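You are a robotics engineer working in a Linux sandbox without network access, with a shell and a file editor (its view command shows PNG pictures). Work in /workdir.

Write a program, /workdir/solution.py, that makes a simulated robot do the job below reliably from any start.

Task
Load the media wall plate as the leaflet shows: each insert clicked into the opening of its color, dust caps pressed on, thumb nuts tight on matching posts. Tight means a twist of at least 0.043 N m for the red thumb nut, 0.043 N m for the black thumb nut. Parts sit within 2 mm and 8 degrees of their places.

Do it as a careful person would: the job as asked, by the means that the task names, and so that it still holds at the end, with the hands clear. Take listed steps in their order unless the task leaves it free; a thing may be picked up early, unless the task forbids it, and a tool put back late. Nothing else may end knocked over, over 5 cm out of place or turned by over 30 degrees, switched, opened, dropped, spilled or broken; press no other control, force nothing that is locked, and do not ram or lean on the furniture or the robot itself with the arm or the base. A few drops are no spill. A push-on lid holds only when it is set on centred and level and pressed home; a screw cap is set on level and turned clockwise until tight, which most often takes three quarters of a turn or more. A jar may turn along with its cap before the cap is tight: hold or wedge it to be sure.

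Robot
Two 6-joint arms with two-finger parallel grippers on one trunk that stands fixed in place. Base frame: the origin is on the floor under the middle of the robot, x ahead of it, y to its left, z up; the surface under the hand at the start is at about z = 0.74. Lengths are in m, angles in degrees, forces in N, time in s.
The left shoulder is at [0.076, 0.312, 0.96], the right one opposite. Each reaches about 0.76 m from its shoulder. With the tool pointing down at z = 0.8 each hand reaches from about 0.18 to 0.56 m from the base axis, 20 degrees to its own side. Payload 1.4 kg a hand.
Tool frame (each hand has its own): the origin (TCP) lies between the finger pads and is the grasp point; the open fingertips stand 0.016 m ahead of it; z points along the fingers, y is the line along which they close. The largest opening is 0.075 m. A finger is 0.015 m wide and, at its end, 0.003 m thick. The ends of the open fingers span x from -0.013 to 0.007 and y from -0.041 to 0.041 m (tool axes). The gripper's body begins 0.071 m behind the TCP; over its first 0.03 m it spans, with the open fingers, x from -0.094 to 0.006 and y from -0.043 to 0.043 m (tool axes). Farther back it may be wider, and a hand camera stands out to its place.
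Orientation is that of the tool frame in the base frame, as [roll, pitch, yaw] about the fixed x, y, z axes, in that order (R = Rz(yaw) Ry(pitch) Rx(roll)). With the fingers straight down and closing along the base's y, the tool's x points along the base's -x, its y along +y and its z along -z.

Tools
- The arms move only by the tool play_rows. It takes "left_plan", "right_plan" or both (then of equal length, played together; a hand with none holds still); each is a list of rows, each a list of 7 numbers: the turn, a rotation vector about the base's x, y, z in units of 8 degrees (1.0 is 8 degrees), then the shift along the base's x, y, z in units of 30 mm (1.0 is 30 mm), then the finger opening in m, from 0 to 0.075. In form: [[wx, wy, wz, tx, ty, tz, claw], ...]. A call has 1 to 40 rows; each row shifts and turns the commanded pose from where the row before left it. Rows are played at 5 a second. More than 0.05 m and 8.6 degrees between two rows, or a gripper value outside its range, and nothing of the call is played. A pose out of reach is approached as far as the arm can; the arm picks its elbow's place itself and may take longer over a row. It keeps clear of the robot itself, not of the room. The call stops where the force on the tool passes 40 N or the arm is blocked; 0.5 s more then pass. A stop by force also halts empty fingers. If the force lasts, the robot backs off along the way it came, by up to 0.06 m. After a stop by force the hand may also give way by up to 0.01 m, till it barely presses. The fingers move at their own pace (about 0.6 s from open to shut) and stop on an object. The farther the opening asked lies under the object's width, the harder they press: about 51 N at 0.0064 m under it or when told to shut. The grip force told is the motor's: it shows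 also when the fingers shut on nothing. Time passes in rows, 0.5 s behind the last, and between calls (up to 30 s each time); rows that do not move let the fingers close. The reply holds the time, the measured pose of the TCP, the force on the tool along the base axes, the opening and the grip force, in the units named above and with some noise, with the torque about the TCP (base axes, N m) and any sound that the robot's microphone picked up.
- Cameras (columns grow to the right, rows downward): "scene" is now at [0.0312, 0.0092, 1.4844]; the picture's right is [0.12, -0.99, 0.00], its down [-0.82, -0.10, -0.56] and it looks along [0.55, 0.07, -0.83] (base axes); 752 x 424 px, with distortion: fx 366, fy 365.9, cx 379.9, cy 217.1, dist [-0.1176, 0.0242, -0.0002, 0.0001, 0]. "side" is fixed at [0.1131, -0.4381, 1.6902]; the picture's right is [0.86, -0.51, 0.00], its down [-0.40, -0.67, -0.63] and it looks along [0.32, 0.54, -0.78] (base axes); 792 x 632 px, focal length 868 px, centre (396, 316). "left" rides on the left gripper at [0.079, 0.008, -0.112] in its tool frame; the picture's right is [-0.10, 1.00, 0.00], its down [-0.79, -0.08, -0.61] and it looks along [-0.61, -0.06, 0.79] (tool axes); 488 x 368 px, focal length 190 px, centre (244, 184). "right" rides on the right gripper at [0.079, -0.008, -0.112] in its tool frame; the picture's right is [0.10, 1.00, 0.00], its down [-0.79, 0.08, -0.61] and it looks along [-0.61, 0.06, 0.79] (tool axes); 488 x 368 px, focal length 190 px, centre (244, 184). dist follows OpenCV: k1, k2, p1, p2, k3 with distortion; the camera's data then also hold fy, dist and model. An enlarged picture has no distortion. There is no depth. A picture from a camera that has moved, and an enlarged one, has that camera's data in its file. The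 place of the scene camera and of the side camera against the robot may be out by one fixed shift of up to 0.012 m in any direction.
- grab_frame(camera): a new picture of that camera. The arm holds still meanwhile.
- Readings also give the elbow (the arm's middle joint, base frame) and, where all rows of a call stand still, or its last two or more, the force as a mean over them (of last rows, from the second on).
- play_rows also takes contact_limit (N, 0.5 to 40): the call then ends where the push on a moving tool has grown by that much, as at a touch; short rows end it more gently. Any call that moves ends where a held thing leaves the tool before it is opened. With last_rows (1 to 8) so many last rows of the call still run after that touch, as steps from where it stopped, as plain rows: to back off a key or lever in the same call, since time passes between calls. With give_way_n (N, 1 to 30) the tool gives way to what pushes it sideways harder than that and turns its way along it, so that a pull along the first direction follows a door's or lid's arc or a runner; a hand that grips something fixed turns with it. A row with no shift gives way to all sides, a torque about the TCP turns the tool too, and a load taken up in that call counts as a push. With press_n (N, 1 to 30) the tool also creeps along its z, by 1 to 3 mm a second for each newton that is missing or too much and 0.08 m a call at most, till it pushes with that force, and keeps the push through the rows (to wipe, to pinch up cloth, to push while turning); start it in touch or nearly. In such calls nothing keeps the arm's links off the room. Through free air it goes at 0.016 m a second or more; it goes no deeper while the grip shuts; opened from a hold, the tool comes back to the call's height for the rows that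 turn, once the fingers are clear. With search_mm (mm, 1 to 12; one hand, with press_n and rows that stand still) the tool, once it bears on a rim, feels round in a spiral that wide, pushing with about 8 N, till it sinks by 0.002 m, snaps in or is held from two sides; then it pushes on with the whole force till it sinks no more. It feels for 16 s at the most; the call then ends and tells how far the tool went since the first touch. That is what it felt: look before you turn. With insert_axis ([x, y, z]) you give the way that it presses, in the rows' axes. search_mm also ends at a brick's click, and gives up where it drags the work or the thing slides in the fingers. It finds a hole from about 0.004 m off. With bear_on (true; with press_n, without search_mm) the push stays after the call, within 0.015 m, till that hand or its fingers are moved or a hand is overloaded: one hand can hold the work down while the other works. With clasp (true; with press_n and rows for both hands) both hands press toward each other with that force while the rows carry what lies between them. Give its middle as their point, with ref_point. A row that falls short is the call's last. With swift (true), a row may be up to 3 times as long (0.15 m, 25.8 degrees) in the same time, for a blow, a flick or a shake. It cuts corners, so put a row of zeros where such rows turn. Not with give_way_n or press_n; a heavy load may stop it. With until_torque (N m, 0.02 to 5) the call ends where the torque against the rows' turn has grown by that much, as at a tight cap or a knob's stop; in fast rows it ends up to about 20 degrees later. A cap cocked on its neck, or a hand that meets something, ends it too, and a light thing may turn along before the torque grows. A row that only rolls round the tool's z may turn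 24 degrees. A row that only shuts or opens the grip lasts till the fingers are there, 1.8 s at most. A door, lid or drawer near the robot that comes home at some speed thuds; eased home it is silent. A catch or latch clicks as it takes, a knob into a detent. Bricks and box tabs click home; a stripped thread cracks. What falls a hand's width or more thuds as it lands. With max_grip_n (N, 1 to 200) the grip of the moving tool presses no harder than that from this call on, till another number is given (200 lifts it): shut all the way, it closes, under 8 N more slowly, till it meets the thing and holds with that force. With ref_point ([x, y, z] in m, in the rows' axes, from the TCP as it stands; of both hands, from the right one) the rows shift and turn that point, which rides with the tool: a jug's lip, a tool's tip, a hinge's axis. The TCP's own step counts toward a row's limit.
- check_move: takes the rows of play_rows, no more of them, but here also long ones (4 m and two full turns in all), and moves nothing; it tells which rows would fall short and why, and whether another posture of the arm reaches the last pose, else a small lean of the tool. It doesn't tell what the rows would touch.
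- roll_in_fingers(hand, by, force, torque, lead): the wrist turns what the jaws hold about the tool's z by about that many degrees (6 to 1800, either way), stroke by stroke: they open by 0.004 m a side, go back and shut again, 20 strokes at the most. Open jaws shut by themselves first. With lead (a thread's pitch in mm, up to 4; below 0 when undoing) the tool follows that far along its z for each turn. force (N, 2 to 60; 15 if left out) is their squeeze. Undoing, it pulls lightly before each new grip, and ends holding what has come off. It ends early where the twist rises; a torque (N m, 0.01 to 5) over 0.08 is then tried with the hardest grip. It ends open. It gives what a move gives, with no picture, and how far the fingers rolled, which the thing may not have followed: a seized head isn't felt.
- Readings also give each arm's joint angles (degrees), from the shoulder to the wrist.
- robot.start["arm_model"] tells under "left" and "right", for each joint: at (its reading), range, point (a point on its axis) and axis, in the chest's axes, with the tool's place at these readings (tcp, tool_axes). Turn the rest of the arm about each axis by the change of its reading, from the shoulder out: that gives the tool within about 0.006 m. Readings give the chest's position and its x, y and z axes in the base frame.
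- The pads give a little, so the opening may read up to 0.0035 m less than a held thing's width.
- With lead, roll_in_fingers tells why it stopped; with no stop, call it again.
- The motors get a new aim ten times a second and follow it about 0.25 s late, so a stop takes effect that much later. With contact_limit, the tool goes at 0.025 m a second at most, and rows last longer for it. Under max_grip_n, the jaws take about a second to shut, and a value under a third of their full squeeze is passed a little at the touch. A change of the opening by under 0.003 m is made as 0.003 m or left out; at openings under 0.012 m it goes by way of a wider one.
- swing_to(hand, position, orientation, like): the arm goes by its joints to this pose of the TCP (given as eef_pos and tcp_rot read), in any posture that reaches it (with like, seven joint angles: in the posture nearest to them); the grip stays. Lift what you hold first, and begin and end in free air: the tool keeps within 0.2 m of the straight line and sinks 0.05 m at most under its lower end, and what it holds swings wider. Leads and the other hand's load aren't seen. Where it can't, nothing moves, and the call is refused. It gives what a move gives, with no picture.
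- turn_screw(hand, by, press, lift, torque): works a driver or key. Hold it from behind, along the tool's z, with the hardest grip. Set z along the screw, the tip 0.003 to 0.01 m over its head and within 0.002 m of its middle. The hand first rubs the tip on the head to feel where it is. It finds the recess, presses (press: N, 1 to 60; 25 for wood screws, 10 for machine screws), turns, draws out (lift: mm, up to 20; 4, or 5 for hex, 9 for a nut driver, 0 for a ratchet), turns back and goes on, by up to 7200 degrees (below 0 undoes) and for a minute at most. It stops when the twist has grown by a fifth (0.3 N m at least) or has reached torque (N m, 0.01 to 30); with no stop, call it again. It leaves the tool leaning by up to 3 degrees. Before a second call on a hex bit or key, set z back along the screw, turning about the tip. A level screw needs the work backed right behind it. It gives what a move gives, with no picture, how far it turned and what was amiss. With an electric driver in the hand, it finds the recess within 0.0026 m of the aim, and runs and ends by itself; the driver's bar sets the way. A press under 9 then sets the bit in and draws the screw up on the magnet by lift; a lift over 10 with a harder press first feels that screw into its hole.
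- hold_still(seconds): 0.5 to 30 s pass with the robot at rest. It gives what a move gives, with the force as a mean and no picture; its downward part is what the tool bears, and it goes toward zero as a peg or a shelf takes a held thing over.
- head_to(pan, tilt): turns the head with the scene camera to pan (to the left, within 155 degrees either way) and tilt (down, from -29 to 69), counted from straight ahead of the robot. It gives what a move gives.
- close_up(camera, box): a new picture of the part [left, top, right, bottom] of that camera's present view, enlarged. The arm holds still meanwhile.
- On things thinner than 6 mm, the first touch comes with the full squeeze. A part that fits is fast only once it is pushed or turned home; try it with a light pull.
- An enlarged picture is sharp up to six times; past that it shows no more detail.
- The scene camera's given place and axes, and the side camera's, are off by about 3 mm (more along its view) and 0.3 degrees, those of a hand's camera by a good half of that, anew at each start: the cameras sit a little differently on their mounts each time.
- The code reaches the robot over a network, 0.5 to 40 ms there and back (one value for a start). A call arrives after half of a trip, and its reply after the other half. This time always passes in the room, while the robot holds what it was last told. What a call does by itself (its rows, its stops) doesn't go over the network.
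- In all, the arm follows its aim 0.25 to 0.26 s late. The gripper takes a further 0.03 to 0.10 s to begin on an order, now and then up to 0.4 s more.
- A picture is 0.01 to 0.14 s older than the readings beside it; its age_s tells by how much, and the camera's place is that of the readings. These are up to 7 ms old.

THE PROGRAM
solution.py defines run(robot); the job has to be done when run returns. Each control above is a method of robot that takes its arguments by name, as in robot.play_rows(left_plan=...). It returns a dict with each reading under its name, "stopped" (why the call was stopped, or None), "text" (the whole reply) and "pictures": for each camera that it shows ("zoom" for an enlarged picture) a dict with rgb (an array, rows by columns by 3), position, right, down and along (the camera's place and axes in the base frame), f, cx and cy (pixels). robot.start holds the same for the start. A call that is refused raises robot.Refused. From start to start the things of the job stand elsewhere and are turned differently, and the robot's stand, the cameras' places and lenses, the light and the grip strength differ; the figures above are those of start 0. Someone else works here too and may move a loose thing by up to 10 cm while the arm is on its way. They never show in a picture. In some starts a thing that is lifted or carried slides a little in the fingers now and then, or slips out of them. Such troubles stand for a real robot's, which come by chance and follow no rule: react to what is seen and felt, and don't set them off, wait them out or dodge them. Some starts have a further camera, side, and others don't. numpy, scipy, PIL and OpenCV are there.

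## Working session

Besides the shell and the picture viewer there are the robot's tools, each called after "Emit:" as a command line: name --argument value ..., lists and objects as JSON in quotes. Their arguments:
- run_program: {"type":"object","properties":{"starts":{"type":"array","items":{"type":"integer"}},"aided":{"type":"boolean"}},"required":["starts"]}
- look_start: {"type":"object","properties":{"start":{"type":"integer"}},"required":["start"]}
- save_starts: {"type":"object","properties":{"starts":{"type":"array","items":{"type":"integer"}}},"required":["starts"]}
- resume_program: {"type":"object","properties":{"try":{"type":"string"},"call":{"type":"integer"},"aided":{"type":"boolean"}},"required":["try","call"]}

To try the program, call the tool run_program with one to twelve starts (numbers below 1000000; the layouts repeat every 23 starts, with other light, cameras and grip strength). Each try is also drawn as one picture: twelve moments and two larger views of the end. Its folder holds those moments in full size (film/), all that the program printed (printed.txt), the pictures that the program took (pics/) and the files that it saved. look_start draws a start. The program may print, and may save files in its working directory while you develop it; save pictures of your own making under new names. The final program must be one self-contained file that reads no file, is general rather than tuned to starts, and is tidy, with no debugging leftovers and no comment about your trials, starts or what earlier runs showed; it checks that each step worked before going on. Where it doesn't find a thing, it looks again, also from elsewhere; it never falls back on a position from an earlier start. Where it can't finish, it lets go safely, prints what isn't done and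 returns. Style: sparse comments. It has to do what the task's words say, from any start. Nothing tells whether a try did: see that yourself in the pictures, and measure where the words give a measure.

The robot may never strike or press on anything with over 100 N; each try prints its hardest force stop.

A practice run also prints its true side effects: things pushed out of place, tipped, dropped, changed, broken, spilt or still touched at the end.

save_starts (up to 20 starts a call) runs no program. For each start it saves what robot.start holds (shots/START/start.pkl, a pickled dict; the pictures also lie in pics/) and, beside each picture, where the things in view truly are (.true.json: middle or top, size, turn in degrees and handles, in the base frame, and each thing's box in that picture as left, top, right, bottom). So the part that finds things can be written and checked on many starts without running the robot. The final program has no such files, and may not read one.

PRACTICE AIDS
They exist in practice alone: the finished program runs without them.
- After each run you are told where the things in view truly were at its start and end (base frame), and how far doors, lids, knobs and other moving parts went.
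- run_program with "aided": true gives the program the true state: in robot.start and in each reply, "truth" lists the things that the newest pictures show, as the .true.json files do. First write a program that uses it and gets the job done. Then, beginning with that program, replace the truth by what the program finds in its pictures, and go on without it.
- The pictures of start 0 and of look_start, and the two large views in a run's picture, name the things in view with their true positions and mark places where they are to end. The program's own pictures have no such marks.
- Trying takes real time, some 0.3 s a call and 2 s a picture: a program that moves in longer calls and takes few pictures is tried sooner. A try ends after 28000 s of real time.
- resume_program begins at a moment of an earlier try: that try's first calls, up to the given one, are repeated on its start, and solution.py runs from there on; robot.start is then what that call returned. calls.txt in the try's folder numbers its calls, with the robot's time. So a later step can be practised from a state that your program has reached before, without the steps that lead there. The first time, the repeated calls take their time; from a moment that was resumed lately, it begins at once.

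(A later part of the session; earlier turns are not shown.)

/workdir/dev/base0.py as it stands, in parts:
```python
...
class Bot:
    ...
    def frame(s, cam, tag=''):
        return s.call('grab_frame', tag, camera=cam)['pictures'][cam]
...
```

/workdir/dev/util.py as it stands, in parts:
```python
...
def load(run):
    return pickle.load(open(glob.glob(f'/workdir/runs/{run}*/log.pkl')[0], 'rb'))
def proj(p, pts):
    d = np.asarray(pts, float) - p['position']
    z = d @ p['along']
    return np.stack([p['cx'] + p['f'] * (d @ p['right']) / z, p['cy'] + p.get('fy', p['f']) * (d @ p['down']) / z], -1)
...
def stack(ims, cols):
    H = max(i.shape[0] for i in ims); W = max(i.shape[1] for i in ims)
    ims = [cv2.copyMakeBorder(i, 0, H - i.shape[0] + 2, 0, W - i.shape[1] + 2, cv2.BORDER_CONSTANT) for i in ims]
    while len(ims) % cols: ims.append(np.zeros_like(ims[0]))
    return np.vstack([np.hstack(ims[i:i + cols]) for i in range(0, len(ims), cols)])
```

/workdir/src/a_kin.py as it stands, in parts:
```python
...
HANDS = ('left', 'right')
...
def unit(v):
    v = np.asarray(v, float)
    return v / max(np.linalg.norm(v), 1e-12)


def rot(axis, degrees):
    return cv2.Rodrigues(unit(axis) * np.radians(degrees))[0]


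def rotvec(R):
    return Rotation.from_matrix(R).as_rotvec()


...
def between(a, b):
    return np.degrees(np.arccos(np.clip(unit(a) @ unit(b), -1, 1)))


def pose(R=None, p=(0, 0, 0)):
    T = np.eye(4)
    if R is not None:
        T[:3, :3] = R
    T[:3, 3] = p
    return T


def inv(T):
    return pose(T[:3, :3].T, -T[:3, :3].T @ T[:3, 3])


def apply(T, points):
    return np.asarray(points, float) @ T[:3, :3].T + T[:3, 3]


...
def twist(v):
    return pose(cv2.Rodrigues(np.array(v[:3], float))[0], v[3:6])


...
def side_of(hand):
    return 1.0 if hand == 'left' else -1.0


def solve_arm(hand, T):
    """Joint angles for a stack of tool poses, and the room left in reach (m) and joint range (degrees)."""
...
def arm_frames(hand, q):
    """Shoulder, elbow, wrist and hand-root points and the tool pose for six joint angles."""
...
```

View /tmp/a.png

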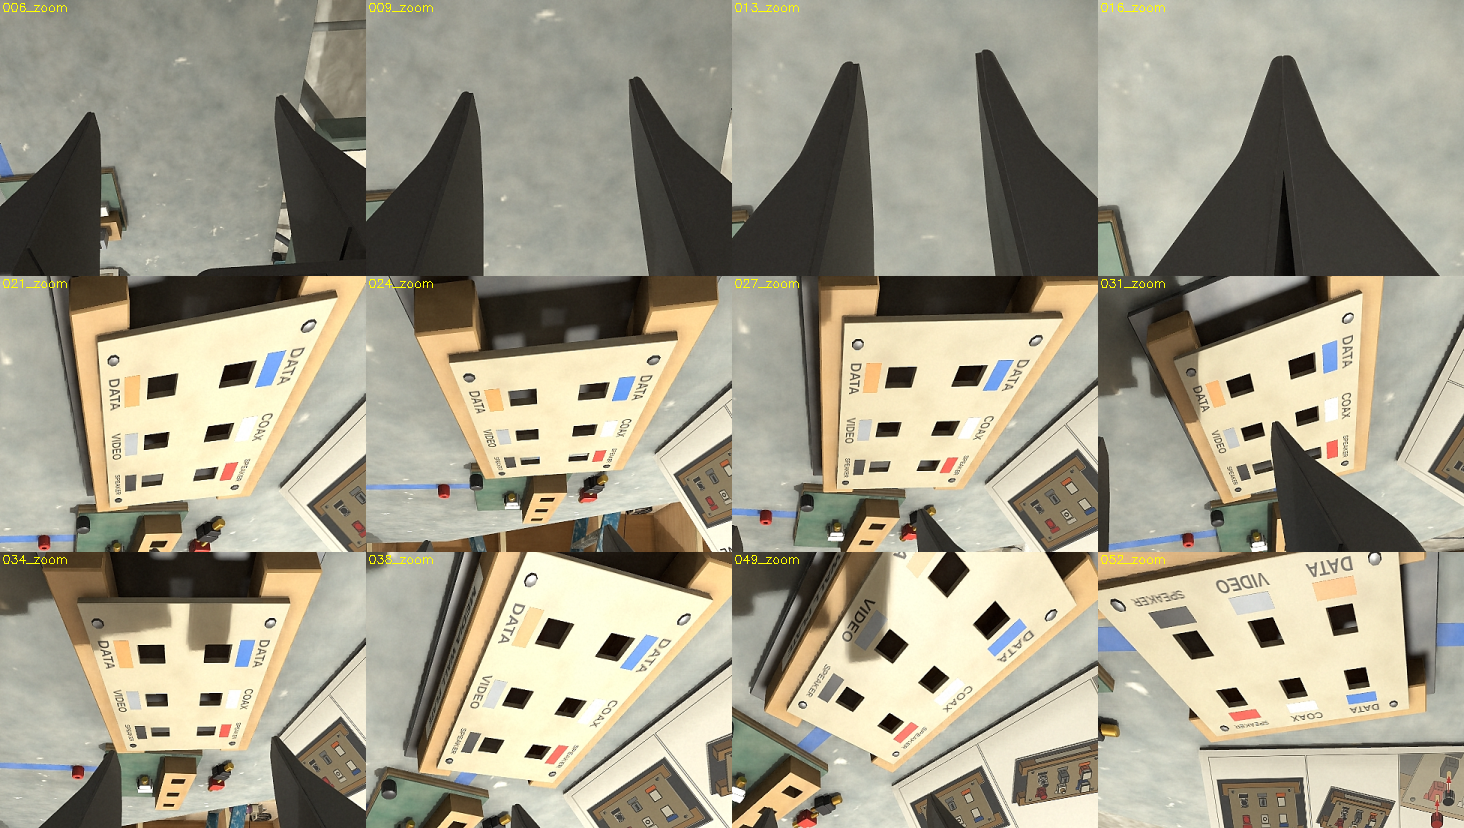

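```bash
cd /workdir; cat > src/b_shapes.py <<'EOF'


# ---------------------------------------------------------------- shapes


class Solid:
    """A convex body between two matching outlines."""

    def __init__(self, low, high, paint=None, round_=False, edges=True):
        low, high = np.asarray(low, float), np.asarray(high, float)
        n = len(low)
        self.points, self.paint = np.vstack([low, high]), paint
        self.middle = self.points.mean(0)
        self.radius = np.linalg.norm(self.points - self.middle, axis=1).max()
        self.faces = [[i, (i + 1) % n, n + (i + 1) % n, n + i] for i in range(n)] + [list(range(n)), list(range(n, 2 * n))]
        normals = []
        for face in self.faces:
            p = self.points[face]
            normal = unit(np.cross(p - p.mean(0), np.roll(p, -1, 0) - p.mean(0)).sum(0))
            normals.append(normal if normal @ (p.mean(0) - self.middle) > 0 else -normal)
        self.normals = np.array(normals)
        self.levels = (self.points @ self.normals.T).max(0)
        self.edges = []
        for i in range(n if edges else 0):
            j = (i + 1) % n
            self.edges += [(low[i], high[i], normals[i - 1], normals[i], round_),
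                           (low[i], low[j], normals[i], normals[n], edges == 'outline'),
                           (high[i], high[j], normals[i], normals[n + 1], edges == 'outline')]

    def hides(self, points, eye):
        height = points @ self.normals.T - self.levels
        rate = (eye - points) @ self.normals.T
        t = -height / np.where(np.abs(rate) < 1e-12, 1e-12, rate)
        enter = np.where(rate < 0, t, 0).max(1)
        leave = np.where(rate >= 0, t, 1).min(1)
        return (leave - enter) * np.linalg.norm(eye - points, axis=1) > 3e-4

    def distance(self, points):
        return (points @ self.normals.T - self.levels).max(-1)


def rectangle(w, d, z, x=0.0, y=0.0):
    return np.array([[x + i * w / 2, y + j * d / 2, z] for i, j in ((-1, -1), (1, -1), (1, 1), (-1, 1))]) / 1000


def circle(d, z, x=0.0, y=0.0, n=20):
    a = np.arange(n) * 2 * np.pi / n
    return np.c_[x + d / 2 * np.cos(a), y + d / 2 * np.sin(a), np.full(n, z)] / 1000


def box(w, d, z0, z1, paint=None, x=0.0, y=0.0, **k):
    return Solid(rectangle(w, d, z0, x, y), rectangle(w, d, z1, x, y), paint, **k)


def rod(d, z0, z1, paint=None, top=None, **k):
    return Solid(circle(d, z0), circle(top or d, z1), paint, round_=True, **k)


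class Model:
    """Solids and drawn outlines, sampled along their edges and over their faces."""

    def __init__(self, solids, outlines=(), step=0.001, spots=None):
        self.solids = solids
        self.points = np.vstack([s.points for s in solids])
        self.middle = (self.points.min(0) + self.points.max(0)) / 2
        self.radius = np.linalg.norm(self.points - self.middle, axis=1).max()
        edges = [e for s in solids for e in s.edges]
        for outline, normal in outlines:
            edges += [(a, b, normal, normal, False) for a, b in zip(outline, np.roll(outline, -1, 0))]
        rows = []
        for a, b, na, nb, smooth in edges:
            n = max(1, int(np.linalg.norm(b - a) / step))
            rows += [[*(a + (b - a) * (i + 0.5) / n), *unit(b - a), *na, *nb, smooth] for i in range(n)]
        rows = np.array(rows).reshape(-1, 13)
        rows = rows[self.distance(rows[:, :3]) > -5e-5]
        self.at, self.way, self.na, self.nb = (rows[:, i:i + 3] for i in (0, 3, 6, 9))
        self.smooth = rows[:, 12] > 0
        self.spot, self.spot_normal, self.spot_paint = self.cover(spots or 2 * step)

    def cover(self, step):
        rng, points, normals, paints = np.random.default_rng(0), [], [], []
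        for s in self.solids:
            for face, normal in zip(s.faces, s.normals):
                p = s.points[face]
                area = np.linalg.norm(np.cross(p - p[0], np.roll(p, -1, 0) - p[0]).sum(0)) / 2
                for _ in range(int(area / step ** 2 + rng.random())):
                    i, u, v = rng.integers(len(p)), rng.random(), np.sqrt(rng.random())
                    q = p.mean(0) + 0.9 * v * (u * p[i] + (1 - u) * p[i - 1] - p.mean(0))
                    points.append(q), normals.append(normal), paints.append(s.paint or '')
        points, normals = np.array(points).reshape(-1, 3), np.array(normals).reshape(-1, 3)
        free = self.distance(points + 2e-4 * normals) > 0
        return points[free], normals[free], np.array(paints)[free]

    def distance(self, points):
        return np.min([s.distance(points) for s in self.solids], axis=0)

    def hides(self, points, eye):
        hidden = np.zeros(len(points), bool)
        for s in self.solids:
            hidden |= s.hides(points, eye)
        return hidden

    def edges_seen(self, eye):
        ray = eye - self.at
        ray /= np.linalg.norm(ray, axis=1)[:, None]
        a, b = (self.na * ray).sum(1), (self.nb * ray).sum(1)
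        outline = (a > 0) != (b > 0)
        i = np.flatnonzero(outline | (~self.smooth & (np.minimum(a, b) > 0.12)))
        return i[~self.hides(self.at[i] + 5e-5 * (self.na[i] + self.nb[i]), eye)]

    def spots_seen(self, eye):
        ray = eye - self.spot
        facing = (self.spot_normal * ray).sum(1) / np.linalg.norm(ray, axis=1)
        i = np.flatnonzero(facing > 0.15)
        i = i[~self.hides(self.spot[i] + 1e-4 * self.spot_normal[i], eye)]
        return i, facing[i]
EOF
cat > src/d_vision.py <<'EOF'


# ---------------------------------------------------------------- vision


class View:
    """A picture without distortion, with the camera's pose in the frame in which things are fitted."""

    def __init__(self, picture, camera):
        self.rgb, self.camera = picture['rgb'], camera
        self.f, self.centre = picture['f'], np.array([picture['cx'], picture['cy']]) - 0.5
        self.size = np.array(self.rgb.shape[1::-1])
        soft = cv2.GaussianBlur(np.sqrt(self.rgb.astype(np.float32) + 4), (0, 0), 1.0)
        grey = soft.mean(2, keepdims=True)
        soft = grey + 1.6 * (soft - grey)
        self.gx, self.gy = (cv2.Sobel(soft, cv2.CV_32F, i, 1 - i, ksize=3) / 8 for i in (1, 0))
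        self.grain = float(np.median(np.sqrt((self.gx ** 2 + self.gy ** 2).mean(2))))
        self.maps = {}

    def project(self, points):
        p = apply(inv(self.camera), points)
        return self.centre + self.f * p[..., :2] / np.maximum(p[..., 2:], 1e-3)

    def ray(self, uv):
        d = (np.asarray(uv, float) - self.centre) / self.f
        return np.concatenate([d, np.ones_like(d[..., :1])], -1) @ self.camera[:3, :3].T

    def on_level(self, uv, z):
        d = self.ray(uv)
        return self.camera[:3, 3] + d * (z - self.camera[2, 3]) / d[..., 2:]

    def inside(self, uv, border=3):
        return ((uv > border) & (uv < self.size - 1 - border)).all(-1)

    def clear(self, points, others):
        free = np.ones(len(points), bool)
        eye = self.camera[:3, 3]
        if len(points):
            middle = points.mean(0)
            reach, line = np.linalg.norm(points - middle, axis=1).max(), unit(eye - middle)
            for model, T in others:
                d = apply(T, model.middle) - middle
                if np.linalg.norm(d - max(d @ line, 0) * line) < reach + model.radius:
                    free &= ~model.hides(apply(inv(T), points + 4e-4 * line), apply(inv(T), eye))
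        return free

    def outline(self, model, T, others=(), crop=True):
        """The model's edge samples in view: their numbers, pixels and normals."""
        i = model.edges_seen(apply(inv(T), self.camera[:3, 3]))
        points = apply(T, model.at[i])
        uv = self.project(points)
        way = self.project(points + 1e-4 * model.way[i] @ T[:3, :3].T) - uv
        length = np.linalg.norm(way, axis=1)
        depth = apply(inv(self.camera), points)[:, 2]
        keep = (depth > 0.02) & (length * depth > 0.15e-4 * self.f) & self.clear(points, others)
        if crop:
            keep &= self.inside(uv)
        return i[keep], uv[keep], way[keep, ::-1] * [1, -1] / length[keep, None]

    def contrast(self, uv, normal, offsets):
        """How much the picture looks like an edge at these offsets across each sample, from 0 to 1, and the slope."""
        along = normal[:, ::-1] * [1, -1]
        gx = gy = 0
        for t in (-2, 0, 2):
            at = ((uv + t * along)[:, None] + offsets[None, :, None] * normal[:, None]).astype(np.float32)
            gx = gx + cv2.remap(self.gx, at, None, cv2.INTER_LINEAR) / 3
            gy = gy + cv2.remap(self.gy, at, None, cv2.INTER_LINEAR) / 3
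        n = normal[:, None, None]
        across = ((gx * n[..., 0] + gy * n[..., 1]) ** 2).mean(2)
        aside = ((gx * n[..., 1] - gy * n[..., 0]) ** 2).mean(2)
        clean = np.maximum(across - 3 * aside, 0)
        return clean / (clean + (0.07 + 1.5 * self.grain) ** 2 + 3 * aside), np.sqrt(across)

    def crests(self, uv, normal, reach):
        offsets = np.arange(-reach - 1, reach + 2.0)
        worth, slope = self.contrast(uv, normal, offsets)
        a, b, c = slope[:, :-2], slope[:, 1:-1], slope[:, 2:]
        near = cv2.dilate(slope, np.ones((1, 7), np.uint8))[:, 1:-1]
        worth = np.where((b >= a) & (b > c), worth[:, 1:-1] * np.minimum(1, 2.5 * b / (near + 1e-6)) ** 2, 0)
        return offsets[1:-1] + 0.5 * (a - c) / np.minimum(a - 2 * b + c, -1e-6) * (worth > 0), worth

    def agreement(self, model, T, others=(), slack=1.0):
        i, uv, normal = self.outline(model, T, others)
        if len(i) < 12:
            return 0.0
        place, worth = self.crests(uv, normal, int(2 * slack + 1))
        return float((worth * np.exp(-0.5 * (place / slack) ** 2)).max(1).mean())

    def fit(self, model, T, spread, others=(), reach=8):
        """Pull the model onto the edges. spread is the prior covariance of a turn and a shift in the model's frame."""
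        T0, information = T, np.zeros((6, 6))
        prior = np.linalg.inv(spread)
        for width in [w for w in (24, 16, 10, 6, 4) if w <= reach] + [3, 2]:
            i, uv, normal = self.outline(model, T, others)
            if len(i) < 12:
                break
            place, worth = self.crests(uv, normal, width)
            M = inv(self.camera) @ T
            p = apply(M, model.at[i])
            pull = np.c_[normal, -(normal * p[:, :2]).sum(1) / p[:, 2]] * (self.f / p[:, 2:]) @ M[:3, :3]
            J = np.c_[np.cross(model.at[i], pull), pull]
            off = inv(T0) @ T
            off, step = np.r_[rotvec(off[:3, :3]), off[:3, 3]], np.zeros(6)
            for sigma in np.maximum(np.array([0.6, 0.45, 0.35, 0.3]) * width, 0.7):
                w = worth * np.exp(-0.5 * ((place - (J @ step)[:, None]) / sigma) ** 2)
                total = w.sum(1)
                aim = (w * place).sum(1) / (total + 1e-9)
                weight = total / (total + 0.25) / max(sigma, 1.0) ** 2 * min(1.0, 40 / len(i))
                information = J.T @ (J * weight[:, None])
                step = np.linalg.solve(information + prior, J.T @ (weight * aim) - prior @ off)
            T = T @ twist(step)
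        return T, information

    def coarse(self, shrink):
        if shrink not in self.maps:
            layers = []
            for a in np.arange(8) * np.pi / 8:
                across = ((self.gx * np.cos(a) + self.gy * np.sin(a)) ** 2).mean(2)
                aside = ((self.gx * np.sin(a) - self.gy * np.cos(a)) ** 2).mean(2)
                clean = np.maximum(across - 4 * aside, 0).astype(np.float32)
                edge = np.sqrt(clean / (clean + np.float32(0.15 + 2 * self.grain) ** 2))
                edge = cv2.dilate(cv2.blur(edge, (3, 3)), np.ones((shrink | 1,) * 2, np.uint8))
                layers.append(cv2.GaussianBlur(edge, (0, 0), 0.6 * shrink)[::shrink, ::shrink])
            mean = np.mean(layers, axis=0)
            self.maps[shrink] = {k: layer - 0.6 * mean for k, layer in enumerate(layers)}
        return self.maps[shrink]

    def slide(self, layers, terms, reach, shrink):
        """Sum of layers under a template for every shift of it; terms are (layer, pixel, weight)."""
        r = int(np.ceil(reach / shrink))
        total = np.zeros((2 * r + 1, 2 * r + 1), np.float32)
        for key, uv, weight in terms:
            layer = layers[key]
            u, v = int(round(uv[0] / shrink)) - r, int(round(uv[1] / shrink)) - r
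            u0, v0 = max(u, 0), max(v, 0)
            u1, v1 = min(u + 2 * r + 1, layer.shape[1]), min(v + 2 * r + 1, layer.shape[0])
            if u1 > u0 and v1 > v0:
                total[v0 - v:v1 - v, u0 - u:u1 - u] += np.float32(weight) * layer[v0:v1, u0:u1]
        return total, r

    def edge_terms(self, model, T, others, most=120):
        _, uv, normal = self.outline(model, T, others, crop=False)
        pick = np.flatnonzero(self.inside(uv, -20))
        pick = pick[np.linspace(0, len(pick) - 1, min(most, len(pick))).astype(int)]
        bins = np.round(np.arctan2(normal[pick, 1], normal[pick, 0]) * 8 / np.pi).astype(int) % 8
        return [(k, p, 1 / len(pick)) for k, p in zip(bins, uv[pick])]

    def swung(self, T, point, shift):
        """The pose turned about the camera so that the point moves by this shift in the picture."""
        eye = self.camera[:3, 3]
        a, b = unit(point - eye), unit(self.ray(self.project(point) + shift))
        return pose(None, eye) @ pose(rot(np.cross(a, b), between(a, b)), (0, 0, 0)) @ pose(None, -eye) @ T


def spread_of(turn, shift):
    return np.diag(np.r_[np.radians(np.ones(3) * turn), np.ones(3) * shift / 1000] ** 2)
EOF
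cat > dev/plate0.py <<'EOF'
def plate_model(d):
    holes = [(rectangle(d['hw'], d['hd'], 0, x, y), Z) for x in (-46, 0, 46) for y in (-d['py'], d['py'])]
    labels = [(rectangle(d['lw'], d['ld'], 0, x, y), Z) for x in (-46, 0, 46) for y in (-d['ly'], d['ly'])]
    return Model([box(d['w'], d['d'], -d['t'], 0), box(d['rw'], d['rd'], -d['rb'], -d['t'], y=d['ry']), box(d['rw'], d['rd'], -d['rb'], -d['t'], y=-d['ry']), box(d['bw'], d['bd'], -d['bb'], -d['rb'])], holes + labels, step=d.get('step', 0.003), spots=0.05)
PD = dict(hw=15.2, hd=16.8, py=21, lw=22, ld=9, ly=38.5, w=160, d=114, t=4, rw=186, rd=28, ry=55, rb=34, bw=210, bd=160, bb=40)
def find_plate(view, model, T, reach):
    c = T[:3, 3]; eye = view.camera[:3, 3]; line = unit(c - eye); layers = view.coarse(4)
    found = []
    for a in (-4, 0, 4):
        for s in (0.9, 0.95, 1, 1.05, 1.1):
            H = pose(rot(line, a) @ T[:3, :3], eye + (c - eye) * s)
            total, r = view.slide(layers, view.edge_terms(model, H, ()), reach, 4)
            v, u = np.unravel_index(total.argmax(), total.shape)
            found.append((total[v, u], view.swung(H, H[:3, 3], (np.array([u, v]) - r) * 4)))
    found.sort(key=lambda f: -f[0])
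    best = []
    for _, H in found[:3]:
        H, I = view.fit(model, H, spread_of(5, 20), reach=16)
        H, I = view.fit(model, H, spread_of(5, 20), reach=4)
        best.append((view.agreement(model, H), H, I))
    return max(best, key=lambda b: b[0])
def draw(view, items, scale=1, others=()):
    im = cv2.resize(np.ascontiguousarray(view.rgb[..., ::-1]), None, fx=scale, fy=scale, interpolation=cv2.INTER_CUBIC)
    for model, T, col in items:
        for p in view.outline(model, T, others)[1]:
            cv2.circle(im, tuple(np.round(((p + 0.5) * scale - 0.5) * 8).astype(int)), 5, col, -1, cv2.LINE_AA, 3)
    return im
def cam_of(pic):
    R = np.c_[pic['right'], pic['down'], pic['along']]; u, _, v = np.linalg.svd(R)
    return pose(u @ v, pic['position'])
EOF
cat >> dev/util.py <<'EOF'
for f in ('b_shapes', 'd_vision'): exec(open(f'/workdir/src/{f}.py').read())
exec(open('/workdir/dev/plate0.py').read())
EOF
cat > dev/cal1.py <<'EOF'
exec(open('/workdir/dev/util.py').read())
M = plate_model(PD); out = {}; ims = []
for s in (0, 1, 2, 11):
    L = load(f'007_start{s}/'[:-1] + '' if s != 1 else '007_start1/')if False else pickle.load(open(f'/workdir/runs/007_start{s}/log.pkl', 'rb'))
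    t = [t for e in L for t in e[3].get('truth', []) if 'holder' in t['name']][0]
    T0 = pose(rot(Z, t['yaw']), (*t['centre'][:2], 0.78)); res = []; t0 = time.time()
    for name, tag, k, r, Ts in L:
        if name == 'close_up' and (tag == 'cal' or tag.startswith('lash') or tag == 'plate'):
            p = r['pictures']['zoom']; v = View(p, cam_of(p))
            sc, T, I = find_plate(v, M, T0, 100)
            h = k['camera']
            res.append(dict(tag=tag, h=h, score=sc, T=T, I=I, C=v.camera, tool=Ts.get(h), pic=p, q=r.get(h + '_joint angles')))
            if s == 0 and len(ims) < 4 and len(res) % 9 == 2: ims.append(draw(v, [(M, T, (0, 255, 0))], 1.5))
    print(s, time.time() - t0, np.round([r['score'] for r in res], 2))
    out[s] = (T0, res)
pickle.dump(out, open('/tmp/cal1.pkl', 'wb'))
cv2.imwrite('/tmp/a.png', stack(ims, 2))
EOF
python3 dev/cal1.py
```

```text
0 21.29146933555603 [0.65 0.72 0.68 0.7  0.71 0.73 0.66 0.67 0.77 0.72 0.68 0.62 0.67 0.66 0.64 0.72 0.63 0.62 0.63 0.6  0.63 0.65 0.66 0.66 0.66 0.63 0.64 0.65 0.65 0.69 0.67 0.53 0.63 0.58 0.61 0.57 0.66 0.56 0.55
 0.54 0.49 0.47 0.61 0.53 0.61 0.55 0.63 0.62 0.6  0.6  0.59 0.54 0.59 0.54 0.6  0.59 0.69 0.7  0.63 0.61 0.64 0.73 0.57 0.66 0.58]
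1 20.428367614746094 [0.65 0.69 0.68 0.67 0.61 0.61 0.71 0.73 0.66 0.67 0.74 0.67 0.51 0.68 0.65 0.66 0.63 0.62 0.57 0.6  0.56 0.57 0.58 0.57 0.59 0.59 0.57 0.57 0.57 0.57 0.59 0.66 0.61 0.66 0.58 0.59 0.56 0.4  0.56
 0.47 0.45 0.48 0.52 0.45 0.62 0.5  0.62 0.63 0.63 0.57 0.63 0.54 0.59 0.58 0.58 0.59 0.49 0.71 0.59 0.64 0.49 0.57 0.53 0.51 0.54]
2 22.612540006637573 [0.6  0.69 0.65 0.67 0.61 0.61 0.7  0.72 0.65 0.66 0.71 0.67 0.67 0.62 0.67 0.64 0.59 0.6  0.59 0.6  0.59 0.58 0.62 0.6  0.63 0.62 0.6  0.59 0.59 0.62 0.64 0.55 0.62 0.67 0.62 0.65 0.58 0.61 0.56
 0.53 0.56 0.53 0.59 0.57 0.62 0.58 0.64 0.65 0.61 0.63 0.61 0.61 0.54 0.59 0.56 0.68 0.69 0.68 0.58 0.61 0.61 0.78 0.64 0.71 0.62]
11 21.813876152038574 [0.65 0.69 0.7  0.66 0.62 0.58 0.62 0.64 0.58 0.62 0.54 0.6  0.64 0.67 0.64 0.52 0.56 0.57 0.55 0.61 0.55 0.55 0.55 0.55 0.56 0.56 0.55 0.55 0.55 0.65 0.56 0.65 0.64 0.67 0.63 0.62 0.62 0.76 0.74
 0.75 0.78 0.77 0.77 0.78 0.78 0.75 0.78 0.79 0.78 0.78 0.78 0.6  0.6  0.57 0.65 0.59 0.54 0.65 0.56 0.6  0.54 0.62 0.56 0.59 0.6 ]
```

View /tmp/a.png

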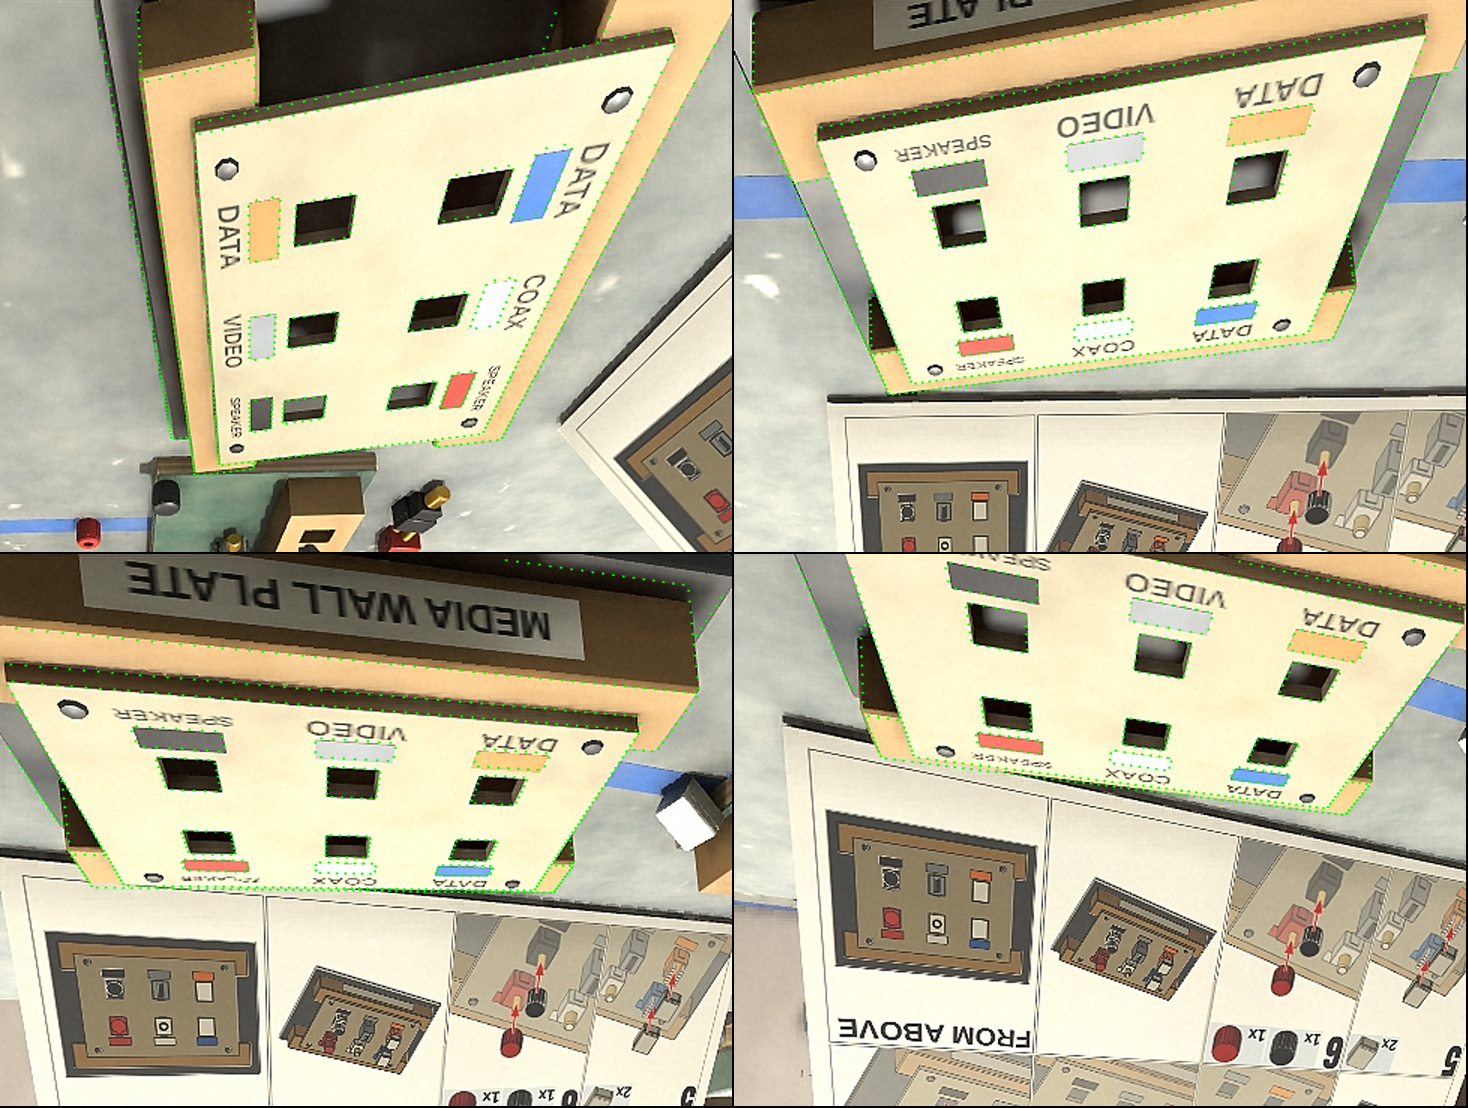

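```bash
cd /workdir; cat > dev/dims.py <<'EOF'
def refine_dims(build, d, keys, obs, rounds=4, width=4, spread=None, damp=0.02):
    """obs: list of [view, T, others]; refines dims jointly with poses."""
    d = dict(d); spread = spread_of(3, 5) if spread is None else spread
    for it in range(rounds):
        d0 = {k: (v + 1.3e-3 * (1 + i % 7) / 7 if k in keys else v) for i, (k, v) in enumerate(d.items())}
        M = build(d0); dP = []
        for k in keys:
            M2 = build({**d0, k: d0[k] + 1e-5})
            dP.append((M2.at - M.at) / 1e-5 if M2.at.shape == M.at.shape else 0 * M.at)
        dP = np.array(dP); A = np.eye(len(keys)) * damp; B = np.zeros(len(keys)); sc = []
        for o in obs:
            view, T, others = o[:3]
            T, _ = view.fit(M, T, spread, others, reach=4); o[1] = T
            i, uv, n = view.outline(M, T, others)
            if len(i) < 12: continue
            wd = max(2, width - it)
            place, worth = view.crests(uv, n, wd)
            w = worth * np.exp(-0.5 * (place / (0.5 * wd)) ** 2); tot = w.sum(1); aim = (w * place).sum(1) / (tot + 1e-9); wt = tot / (tot + 0.25) * min(1, 100 / len(i))
            C = inv(view.camera) @ T; p = apply(C, M.at[i])
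            pull = np.c_[n, -(n * p[:, :2]).sum(1) / p[:, 2]] * (view.f / p[:, 2:]) @ C[:3, :3]
            J = np.c_[np.cross(M.at[i], pull), pull]; K = (dP[:, i] * pull).sum(2).T
            H = np.linalg.inv(J.T @ (J * wt[:, None]) + np.linalg.inv(spread)); JK = J.T @ (K * wt[:, None])
            A += K.T @ (K * wt[:, None]) - JK.T @ H @ JK; B += K.T @ (wt * aim) - JK.T @ H @ (J.T @ (wt * aim))
            sc.append(view.agreement(M, T, others))
        s = np.linalg.solve(A, B)
        for k, v in zip(keys, s): d[k] = round(float(d[k] + v), 2)
        print(it, round(np.mean(sc), 3), {k: d[k] for k in keys})
    return d
EOF
cat > /tmp/v.py <<'EOF'
exec(open('/workdir/dev/util.py').read()); exec(open('/workdir/dev/dims.py').read())
out = pickle.load(open('/tmp/cal1.pkl', 'rb'))
obs = [[View(r['pic'], r['C']), r['T'], ()] for s in out for r in out[s][1][::3] if not r['tag'].startswith('lash')]
refine_dims(plate_model, PD, list(PD), obs, 6, 7)
EOF
python3 /tmp/v.py | tail -2
```

```text
4 0.704 {'hw': 15.01, 'hd': 16.65, 'py': 21.11, 'lw': 22.11, 'ld': 9.2, 'ly': 38.71, 'w': 161.8, 'd': 114.61, 't': 5.14, 'rw': 189.19, 'rd': 28.79, 'ry': 54.99, 'rb': 33.56, 'bw': 210.32, 'bd': 163.03, 'bb': 40.6}
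5 0.714 {'hw': 15.02, 'hd': 16.65, 'py': 21.11, 'lw': 22.11, 'ld': 9.16, 'ly': 38.71, 'w': 161.84, 'd': 114.57, 't': 5.03, 'rw': 189.22, 'rd': 28.69, 'ry': 54.98, 'rb': 33.55, 'bw': 210.64, 'bd': 163.15, 'bb': 40.54}
```

```bash
cd /workdir; cat > /tmp/v.py <<'EOF'
exec(open('/workdir/dev/util.py').read()); exec(open('/workdir/dev/dims.py').read())
out = pickle.load(open('/tmp/cal1.pkl', 'rb'))
PD={'hw': 15.02, 'hd': 16.65, 'py': 21.11, 'lw': 22.11, 'ld': 9.16, 'ly': 38.71, 'w': 161.84, 'd': 114.57, 't': 5.03, 'rw': 189.22, 'rd': 28.69, 'ry': 54.98, 'rb': 33.55, 'bw': 210.64, 'bd': 163.15, 'bb': 40.54}
import io, contextlib
for s in out:
  for h in HANDS:
    obs = [[View(r['pic'], r['C']), r['T'], ()] for r in out[s][1] if r['tag']=='cal' and r['h']==h]
    with contextlib.redirect_stdout(io.StringIO()): d=refine_dims(plate_model, PD, list(PD), obs, 8, 8)
    print(s,h,list(d.values()))
EOF
python3 /tmp/v.py
```

```text
0 left [15.29, 16.92, 21.05, 22.19, 9.24, 38.61, 161.75, 114.1, 4.98, 188.87, 28.6, 54.86, 33.56, 211.46, 163.19, 40.88]
0 right [15.11, 16.65, 21.06, 22.14, 9.18, 38.61, 161.66, 114.31, 5.07, 189.34, 28.34, 54.96, 30.81, 208.85, 165.17, 39.33]
1 left [15.0, 16.58, 21.08, 22.09, 9.16, 38.64, 161.78, 114.59, 5.09, 189.03, 28.77, 54.84, 33.88, 211.52, 163.44, 40.54]
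1 right [14.74, 16.13, 21.02, 22.03, 8.98, 38.49, 161.96, 114.12, 5.04, 188.96, 28.61, 54.72, 30.76, 209.11, 164.48, 39.59]
2 left [15.07, 16.67, 21.07, 22.13, 9.18, 38.63, 161.79, 114.45, 5.08, 189.13, 28.85, 54.76, 33.2, 211.22, 163.06, 40.86]
2 right [15.15, 16.78, 21.07, 22.2, 9.18, 38.61, 161.73, 114.17, 4.99, 189.27, 28.69, 54.95, 30.58, 208.72, 163.83, 40.56]
11 left [14.75, 16.3, 21.08, 22.05, 9.09, 38.65, 162.04, 114.53, 4.94, 188.62, 28.69, 54.99, 34.25, 211.95, 163.66, 39.87]
11 right [14.78, 16.38, 21.06, 22.05, 9.05, 38.59, 161.9, 114.3, 5.0, 188.87, 28.65, 54.93, 30.73, 208.59, 164.3, 39.74]
```

```bash
cd /workdir; cat > dev/plate0.py.new <<'EOF'
EOF
rm dev/plate0.py.new; sed -i "s/^PD = .*/PD = dict(hw=15.1, hd=16.7, py=21.04, lw=22.1, ld=9.1, ly=38.57, w=161.8, d=114.2, t=5, rw=188.9, rd=28.6, ry=54.9, rb=34, bw=210, bd=162, bb=40)/; s/-d\['bb'\], -d\['rb'\])\]/-d['bb'], -d['rb'], edges=False)]/" dev/plate0.py; python3 dev/cal1.py > /dev/null
cat > dev/cal2.py <<'EOF'
exec(open('/workdir/dev/util.py').read())
out = pickle.load(open('/tmp/cal1.pkl', 'rb'))
def vec(T): return np.r_[np.degrees(rotvec(T[:3, :3])), T[:3, 3] * 1000]
def torques(h, q):
    P, T = arm_frames(h, q); s = side_of(h)
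    A = rot(Z, -s * q[0]); B = A @ rot(Y, q[1] + q[2] + q[3] - 180)
    masses = [(1.4, (P[0] + P[1]) / 2, 1), (1.0, (P[1] + P[2]) / 2, 2), (0.45, P[2] + (P[3] - P[2]) * 0.7 + B @ X * 0.04, 3), (0.4, P[3] + T[:3, 2] * 0.03, 4), (0.5, apply(T, [-0.04, 0, -0.09]), 5)]
    axes = [(A @ Y, P[0]), (A @ Y, P[1]), (A @ Y, P[2]), (B @ X * s, P[3]), (-T[:3, 2] * s, P[3])]
    return np.r_[0, [sum(np.cross(c - o, -9.81 * m * Z) @ a for m, c, j in masses if j >= i + 1) for i, (a, o) in enumerate(axes)]]
if __name__ == '__main__':
  for s in out:
    T0, res = out[s]
    print('start', s, 'scene err', np.round(vec(inv(T0) @ res[0]['T']), 1))
    for h in HANDS:
        R = [r for r in res if r['h'] == h and r['tag'] == 'cal' and r['score'] > 0.45]
        mount = inv(R[0]['tool']) @ R[0]['C']
        Q = [solve_arm(h, r['C'] @ inv(mount))[0] for r in R]; tq = [torques(h, q) for q in Q]
        def f(x, mode):
            e = []
            for r, q, t in zip(R, Q, tq):
                dq = x[:6] + (x[15:21] * t if mode else 0) + (x[21:27] * np.tanh(t / 0.05) if mode > 1 else 0)
                tool = arm_frames(h, q + dq)[1]
                true = T0 @ pose(rot(Z, x[14]), [x[12] / 1000, x[13] / 1000, 0]) @ inv(r['T']) @ r['C'] @ twist(np.r_[np.radians(x[6:9]), x[9:12] / 1000]) @ inv(mount)
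                e.append(vec(inv(tool) @ true) * [4, 4, 4, 1, 1, 1])
            return np.r_[np.ravel(e), x[:6] / 5, x[6:9] / 0.2, x[9:12] / 2, x[12:15] / 0.4, x[15:] / 3]
        print(' ', h, 'raw rms', np.round(np.sqrt((f(np.zeros(27), 0)[:6 * len(R)].reshape(-1, 6) ** 2).mean(0)) / [4, 4, 4, 1, 1, 1], 1))
        for mode in (0, 1, 2):
            x = least_squares(f, np.zeros(27), args=(mode,)).x
            print('    rms', np.round(np.sqrt((f(x, mode)[:6 * len(R)].reshape(-1, 6) ** 2).mean(0)) / [4, 4, 4, 1, 1, 1], 2), 'off', np.round(x[:6], 1), 'mnt', np.round(x[6:12], 1), *(['k', np.round(x[16:21], 2)] if mode else []), *(['b', np.round(x[22:27], 2)] if mode > 1 else []))
        R = [r for r in res if r['h'] == h and r['tag'].startswith('lash')]
        D = [solve_arm(h, T0 @ inv(r['T']) @ r['C'] @ inv(mount))[0] - solve_arm(h, r['C'] @ inv(mount))[0] for r in R]
        if s < 2: print(np.round(np.array(D[0::2]) - np.array(D[1::2]), 2))
EOF
python3 dev/cal2.py
```

```text
start 0 scene err [ 0.   0.  -0.  -9.8  6.  -2. ]
  left raw rms [1.4 2.4 2.7 2.1 3.5 2.5]
    rms [0.17 0.15 0.2  0.91 0.86 0.85] off [ 0.9 -0.2  0.8 -0.9  2.9  3.4] mnt [-0.1 -0.1 -0.1  1.2 -2.6  1.8]
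    rms [0.14 0.17 0.18 0.88 0.87 0.86] off [ 0.9 -0.4  0.8 -0.9  2.9  3.4] mnt [ 0.1 -0.1 -0.1  1.3 -2.   1.2] k [ 0.02 -0.01  0.42  0.57  0.02]
    rms [0.14 0.17 0.18 0.86 0.88 0.86] off [ 0.9 -0.3  0.6 -0.6  2.9  3.4] mnt [ 0.1 -0.1 -0.1  1.2 -2.1  1.2] k [ 0.02 -0.02  0.43  0.2   0.02] b [-0.12  0.22 -0.32  0.09  0.33]
[[ 0.34 -0.07  0.1  -0.15  0.04 -0.06]
 [ 0.05  0.23  0.05 -0.14  0.09  0.05]
 [ 0.02 -0.09  0.18 -0.14 -0.01  0.01]
 [ 0.03  0.09 -0.13  0.08 -0.01 -0.05]
 [-0.01  0.01 -0.13  0.18  0.07  0.06]
 [ 0.02  0.05 -0.05  0.    0.03  0.17]]
  right raw rms [2.8 3.5 4.2 9.3 8.  8.4]
    rms [0.24 0.28 0.36 2.49 1.88 2.06] off [ 0.2  2.7 -2.5  3.4  3.  -3.2] mnt [-0.2 -0.2 -0.1 -0.9 -1.5  0.8]
    rms [0.24 0.29 0.34 2.12 1.72 1.85] off [ 0.1  4.4 -4.2  3.4  2.8 -3.3] mnt [-0.1 -0.1 -0.1 -1.1 -1.4  0.6] k [-0.14  0.23  0.5  -0.24 -0.05]
    rms [0.25 0.29 0.34 2.12 1.73 1.83] off [ 0.1  3.2 -3.1  3.7  2.8 -3.3] mnt [-0.1 -0.1 -0.1 -1.2 -1.4  0.6] k [-0.14  0.24  0.53 -0.14 -0.04] b [ 1.16 -1.13 -0.4  -0.02 -0.87]
[[ 0.3   0.04 -0.05  0.01 -0.11  0.03]
 [-0.07  0.22 -0.29  0.32 -0.08 -0.05]
 [ 0.08 -0.01 -0.05  0.14  0.    0.01]
 [ 0.03 -0.03 -0.13  0.3   0.06  0.01]
 [ 0.02 -0.03  0.06 -0.12  0.28  0.04]
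 [-0.07 -0.    0.   -0.04 -0.01  0.18]]
start 1 scene err [ -0.1  -0.   -0.1 -11.8   0.2   2.9]
  left raw rms [1.7 1.3 2.5 5.5 5.8 4.8]
    rms [0.23 0.11 0.21 1.6  1.18 1.22] off [-0.4 -1.2  3.  -3.5 -1.6  1.7] mnt [-0.1  0.1  0.   3.3 -2.   7. ]
    rms [0.18 0.16 0.19 1.4  1.1  1.32] off [-0.4 -2.2  2.6 -3.3 -1.6  1.7] mnt [ 0.1  0.1 -0.   3.3 -0.7  5.7] k [0.08 0.07 0.26 1.54 0.03]
    rms [0.18 0.16 0.19 1.37 1.11 1.34] off [-0.4 -1.6  1.9 -2.5 -1.6  1.7] mnt [ 0.2  0.1 -0.   3.3 -0.7  5.7] k [0.08 0.06 0.27 0.91 0.02] b [-0.59  0.7  -0.8   0.16  0.48]
[[ 0.32 -0.1   0.29 -0.37 -0.02 -0.14]
 [-0.02 -0.18  0.77 -0.88 -0.03 -0.31]
 [ 0.03 -0.07  0.09  0.03 -0.02  0.01]
 [ 0.03 -0.04  0.01  0.21 -0.05  0.06]
 [ 0.01  0.01  0.01 -0.02  0.11  0.01]
 [ 0.03 -0.   -0.03  0.03 -0.01  0.14]]
  right raw rms [ 1.2  1.7  3.4 10.   4.4  2.4]
    rms [0.3  0.23 0.29 1.44 1.15 1.42] off [-0.3  0.9 -0.4  1.1  1.6  3.7] mnt [-0.1 -0.1 -0.1  0.4  1.4  4.3]
    rms [0.24 0.21 0.27 1.29 1.07 1.3 ] off [-0.3  1.3 -2.   1.   1.5  3.7] mnt [ 0.1 -0.1 -0.1  0.5  2.   3.4] k [-0.05  0.28  0.64  0.73  0.03]
    rms [0.22 0.2  0.28 1.28 1.01 1.33] off [-0.2  1.  -1.3 -0.1  1.5  3.7] mnt [ 0.1 -0.  -0.1  0.7  2.   3.4] k [-0.05  0.24  0.48  0.07  0.02] b [ 0.34 -0.48  1.21  0.1   0.49]
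[[ 0.29 -0.02  0.09 -0.09 -0.1  -0.06]
 [ 0.03  0.27 -0.17  0.13  0.08  0.01]
 [-0.    0.09 -0.24  0.26  0.1   0.04]
 [-0.01  0.04 -0.21  0.3   0.01  0.01]
 [ 0.06  0.03 -0.12  0.11  0.35  0.04]
 [ 0.08 -0.05 -0.01  0.07  0.02  0.21]]
start 2 scene err [ 0.  -0.1 -0.3  4.4  9.6 -0.3]
  left raw rms [0.5 0.4 2.1 1.5 0.9 3. ]
    rms [0.15 0.13 0.22 0.97 0.92 1.04] off [-0.1  0.4 -0.   0.1  0.2 -2.5] mnt [-0.1  0.1 -0.   1.6 -0.8 -0.9]
    rms [0.14 0.1  0.2  0.72 0.8  0.82] off [-0.1  1.1 -2.   0.1  0.3 -2.5] mnt [ 0.1  0.1  0.   1.6 -0.3 -1.8] k [-0.07  0.36  0.44  0.97 -0.03]
    rms [0.14 0.1  0.2  0.72 0.8  0.82] off [-0.1  0.8 -1.5  0.   0.3 -2.5] mnt [ 0.1  0.1  0.   1.6 -0.3 -1.8] k [-0.08  0.37  0.44  0.96 -0.03] b [ 0.29 -0.53  0.04  0.   -0.51]
  right raw rms [0.5 0.8 0.8 3.9 1.4 1.8]
    rms [0.26 0.21 0.28 1.24 1.13 1.  ] off [ 0.2  0.4  0.2 -0.4  1.  -0.4] mnt [ 0.  -0.1 -0.  -0.5 -0.3  1.8]
    rms [0.22 0.15 0.27 1.26 1.07 0.97] off [ 0.2  0.2 -0.8 -0.3  1.  -0.4] mnt [ 0.2 -0.1 -0.1 -0.5  0.7  0.7] k [ 0.01  0.18  0.45  0.89 -0.13]
    rms [0.18 0.15 0.27 1.22 1.04 1.01] off [ 0.3  0.2 -0.5 -2.1  1.  -0.3] mnt [ 0.2 -0.  -0.  -0.4  0.6  0.8] k [ 0.    0.15  0.29  0.76 -0.11] b [ 0.08 -0.18  1.88  0.02 -2.14]
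start 11 scene err [ 0.1 -0.3 -0.4  4.7 -2.9  4.8]
  left raw rms [0.8 1.2 2.  6.  3.5 6.2]
    rms [0.24 0.19 0.27 1.41 1.11 1.48] off [-0.4  0.5  0.3  0.7 -0.   1.5] mnt [-0.2  0.1  0.1  0.4 -0.  -2.3]
    rms [0.2  0.19 0.25 1.28 1.1  1.44] off [-0.4  0.7 -1.2  0.7 -0.   1.6] mnt [ 0.   0.1  0.   0.3  0.8 -3.3] k [-0.02  0.26  0.42  0.99 -0.07]
    rms [0.19 0.19 0.24 1.25 1.05 1.46] off [-0.4  0.5 -0.9  0.5 -0.   1.6] mnt [ 0.   0.1  0.   0.3  0.8 -3.3] k [-0.01  0.25  0.45  0.01 -0.06] b [ 0.17 -0.32  0.19  0.23 -1.19]
  right raw rms [2.1 2.5 0.6 4.7 3.7 4.4]
    rms [0.26 0.24 0.33 2.04 2.06 1.79] off [-0.8 -1.   2.6 -3.2 -3.2 -0.1] mnt [-0.   0.2  0.2 -1.2 -4.1 -0.7]
    rms [0.28 0.29 0.32 1.46 1.83 1.9 ] off [-0.7 -2.2  1.9 -2.9 -3.2 -0.1] mnt [ 0.1  0.3  0.2 -1.  -3.4 -1.6] k [ 0.11  0.18 -0.17  1.51 -0.17]
    rms [0.28 0.3  0.31 1.39 1.86 1.89] off [-0.7 -1.6  1.4 -3.1 -3.2 -0.1] mnt [ 0.1  0.3  0.2 -1.  -3.4 -1.5] k [ 0.1   0.18 -0.31  1.47 -0.14] b [-0.57  0.5   0.18 -0.01 -2.82]
```

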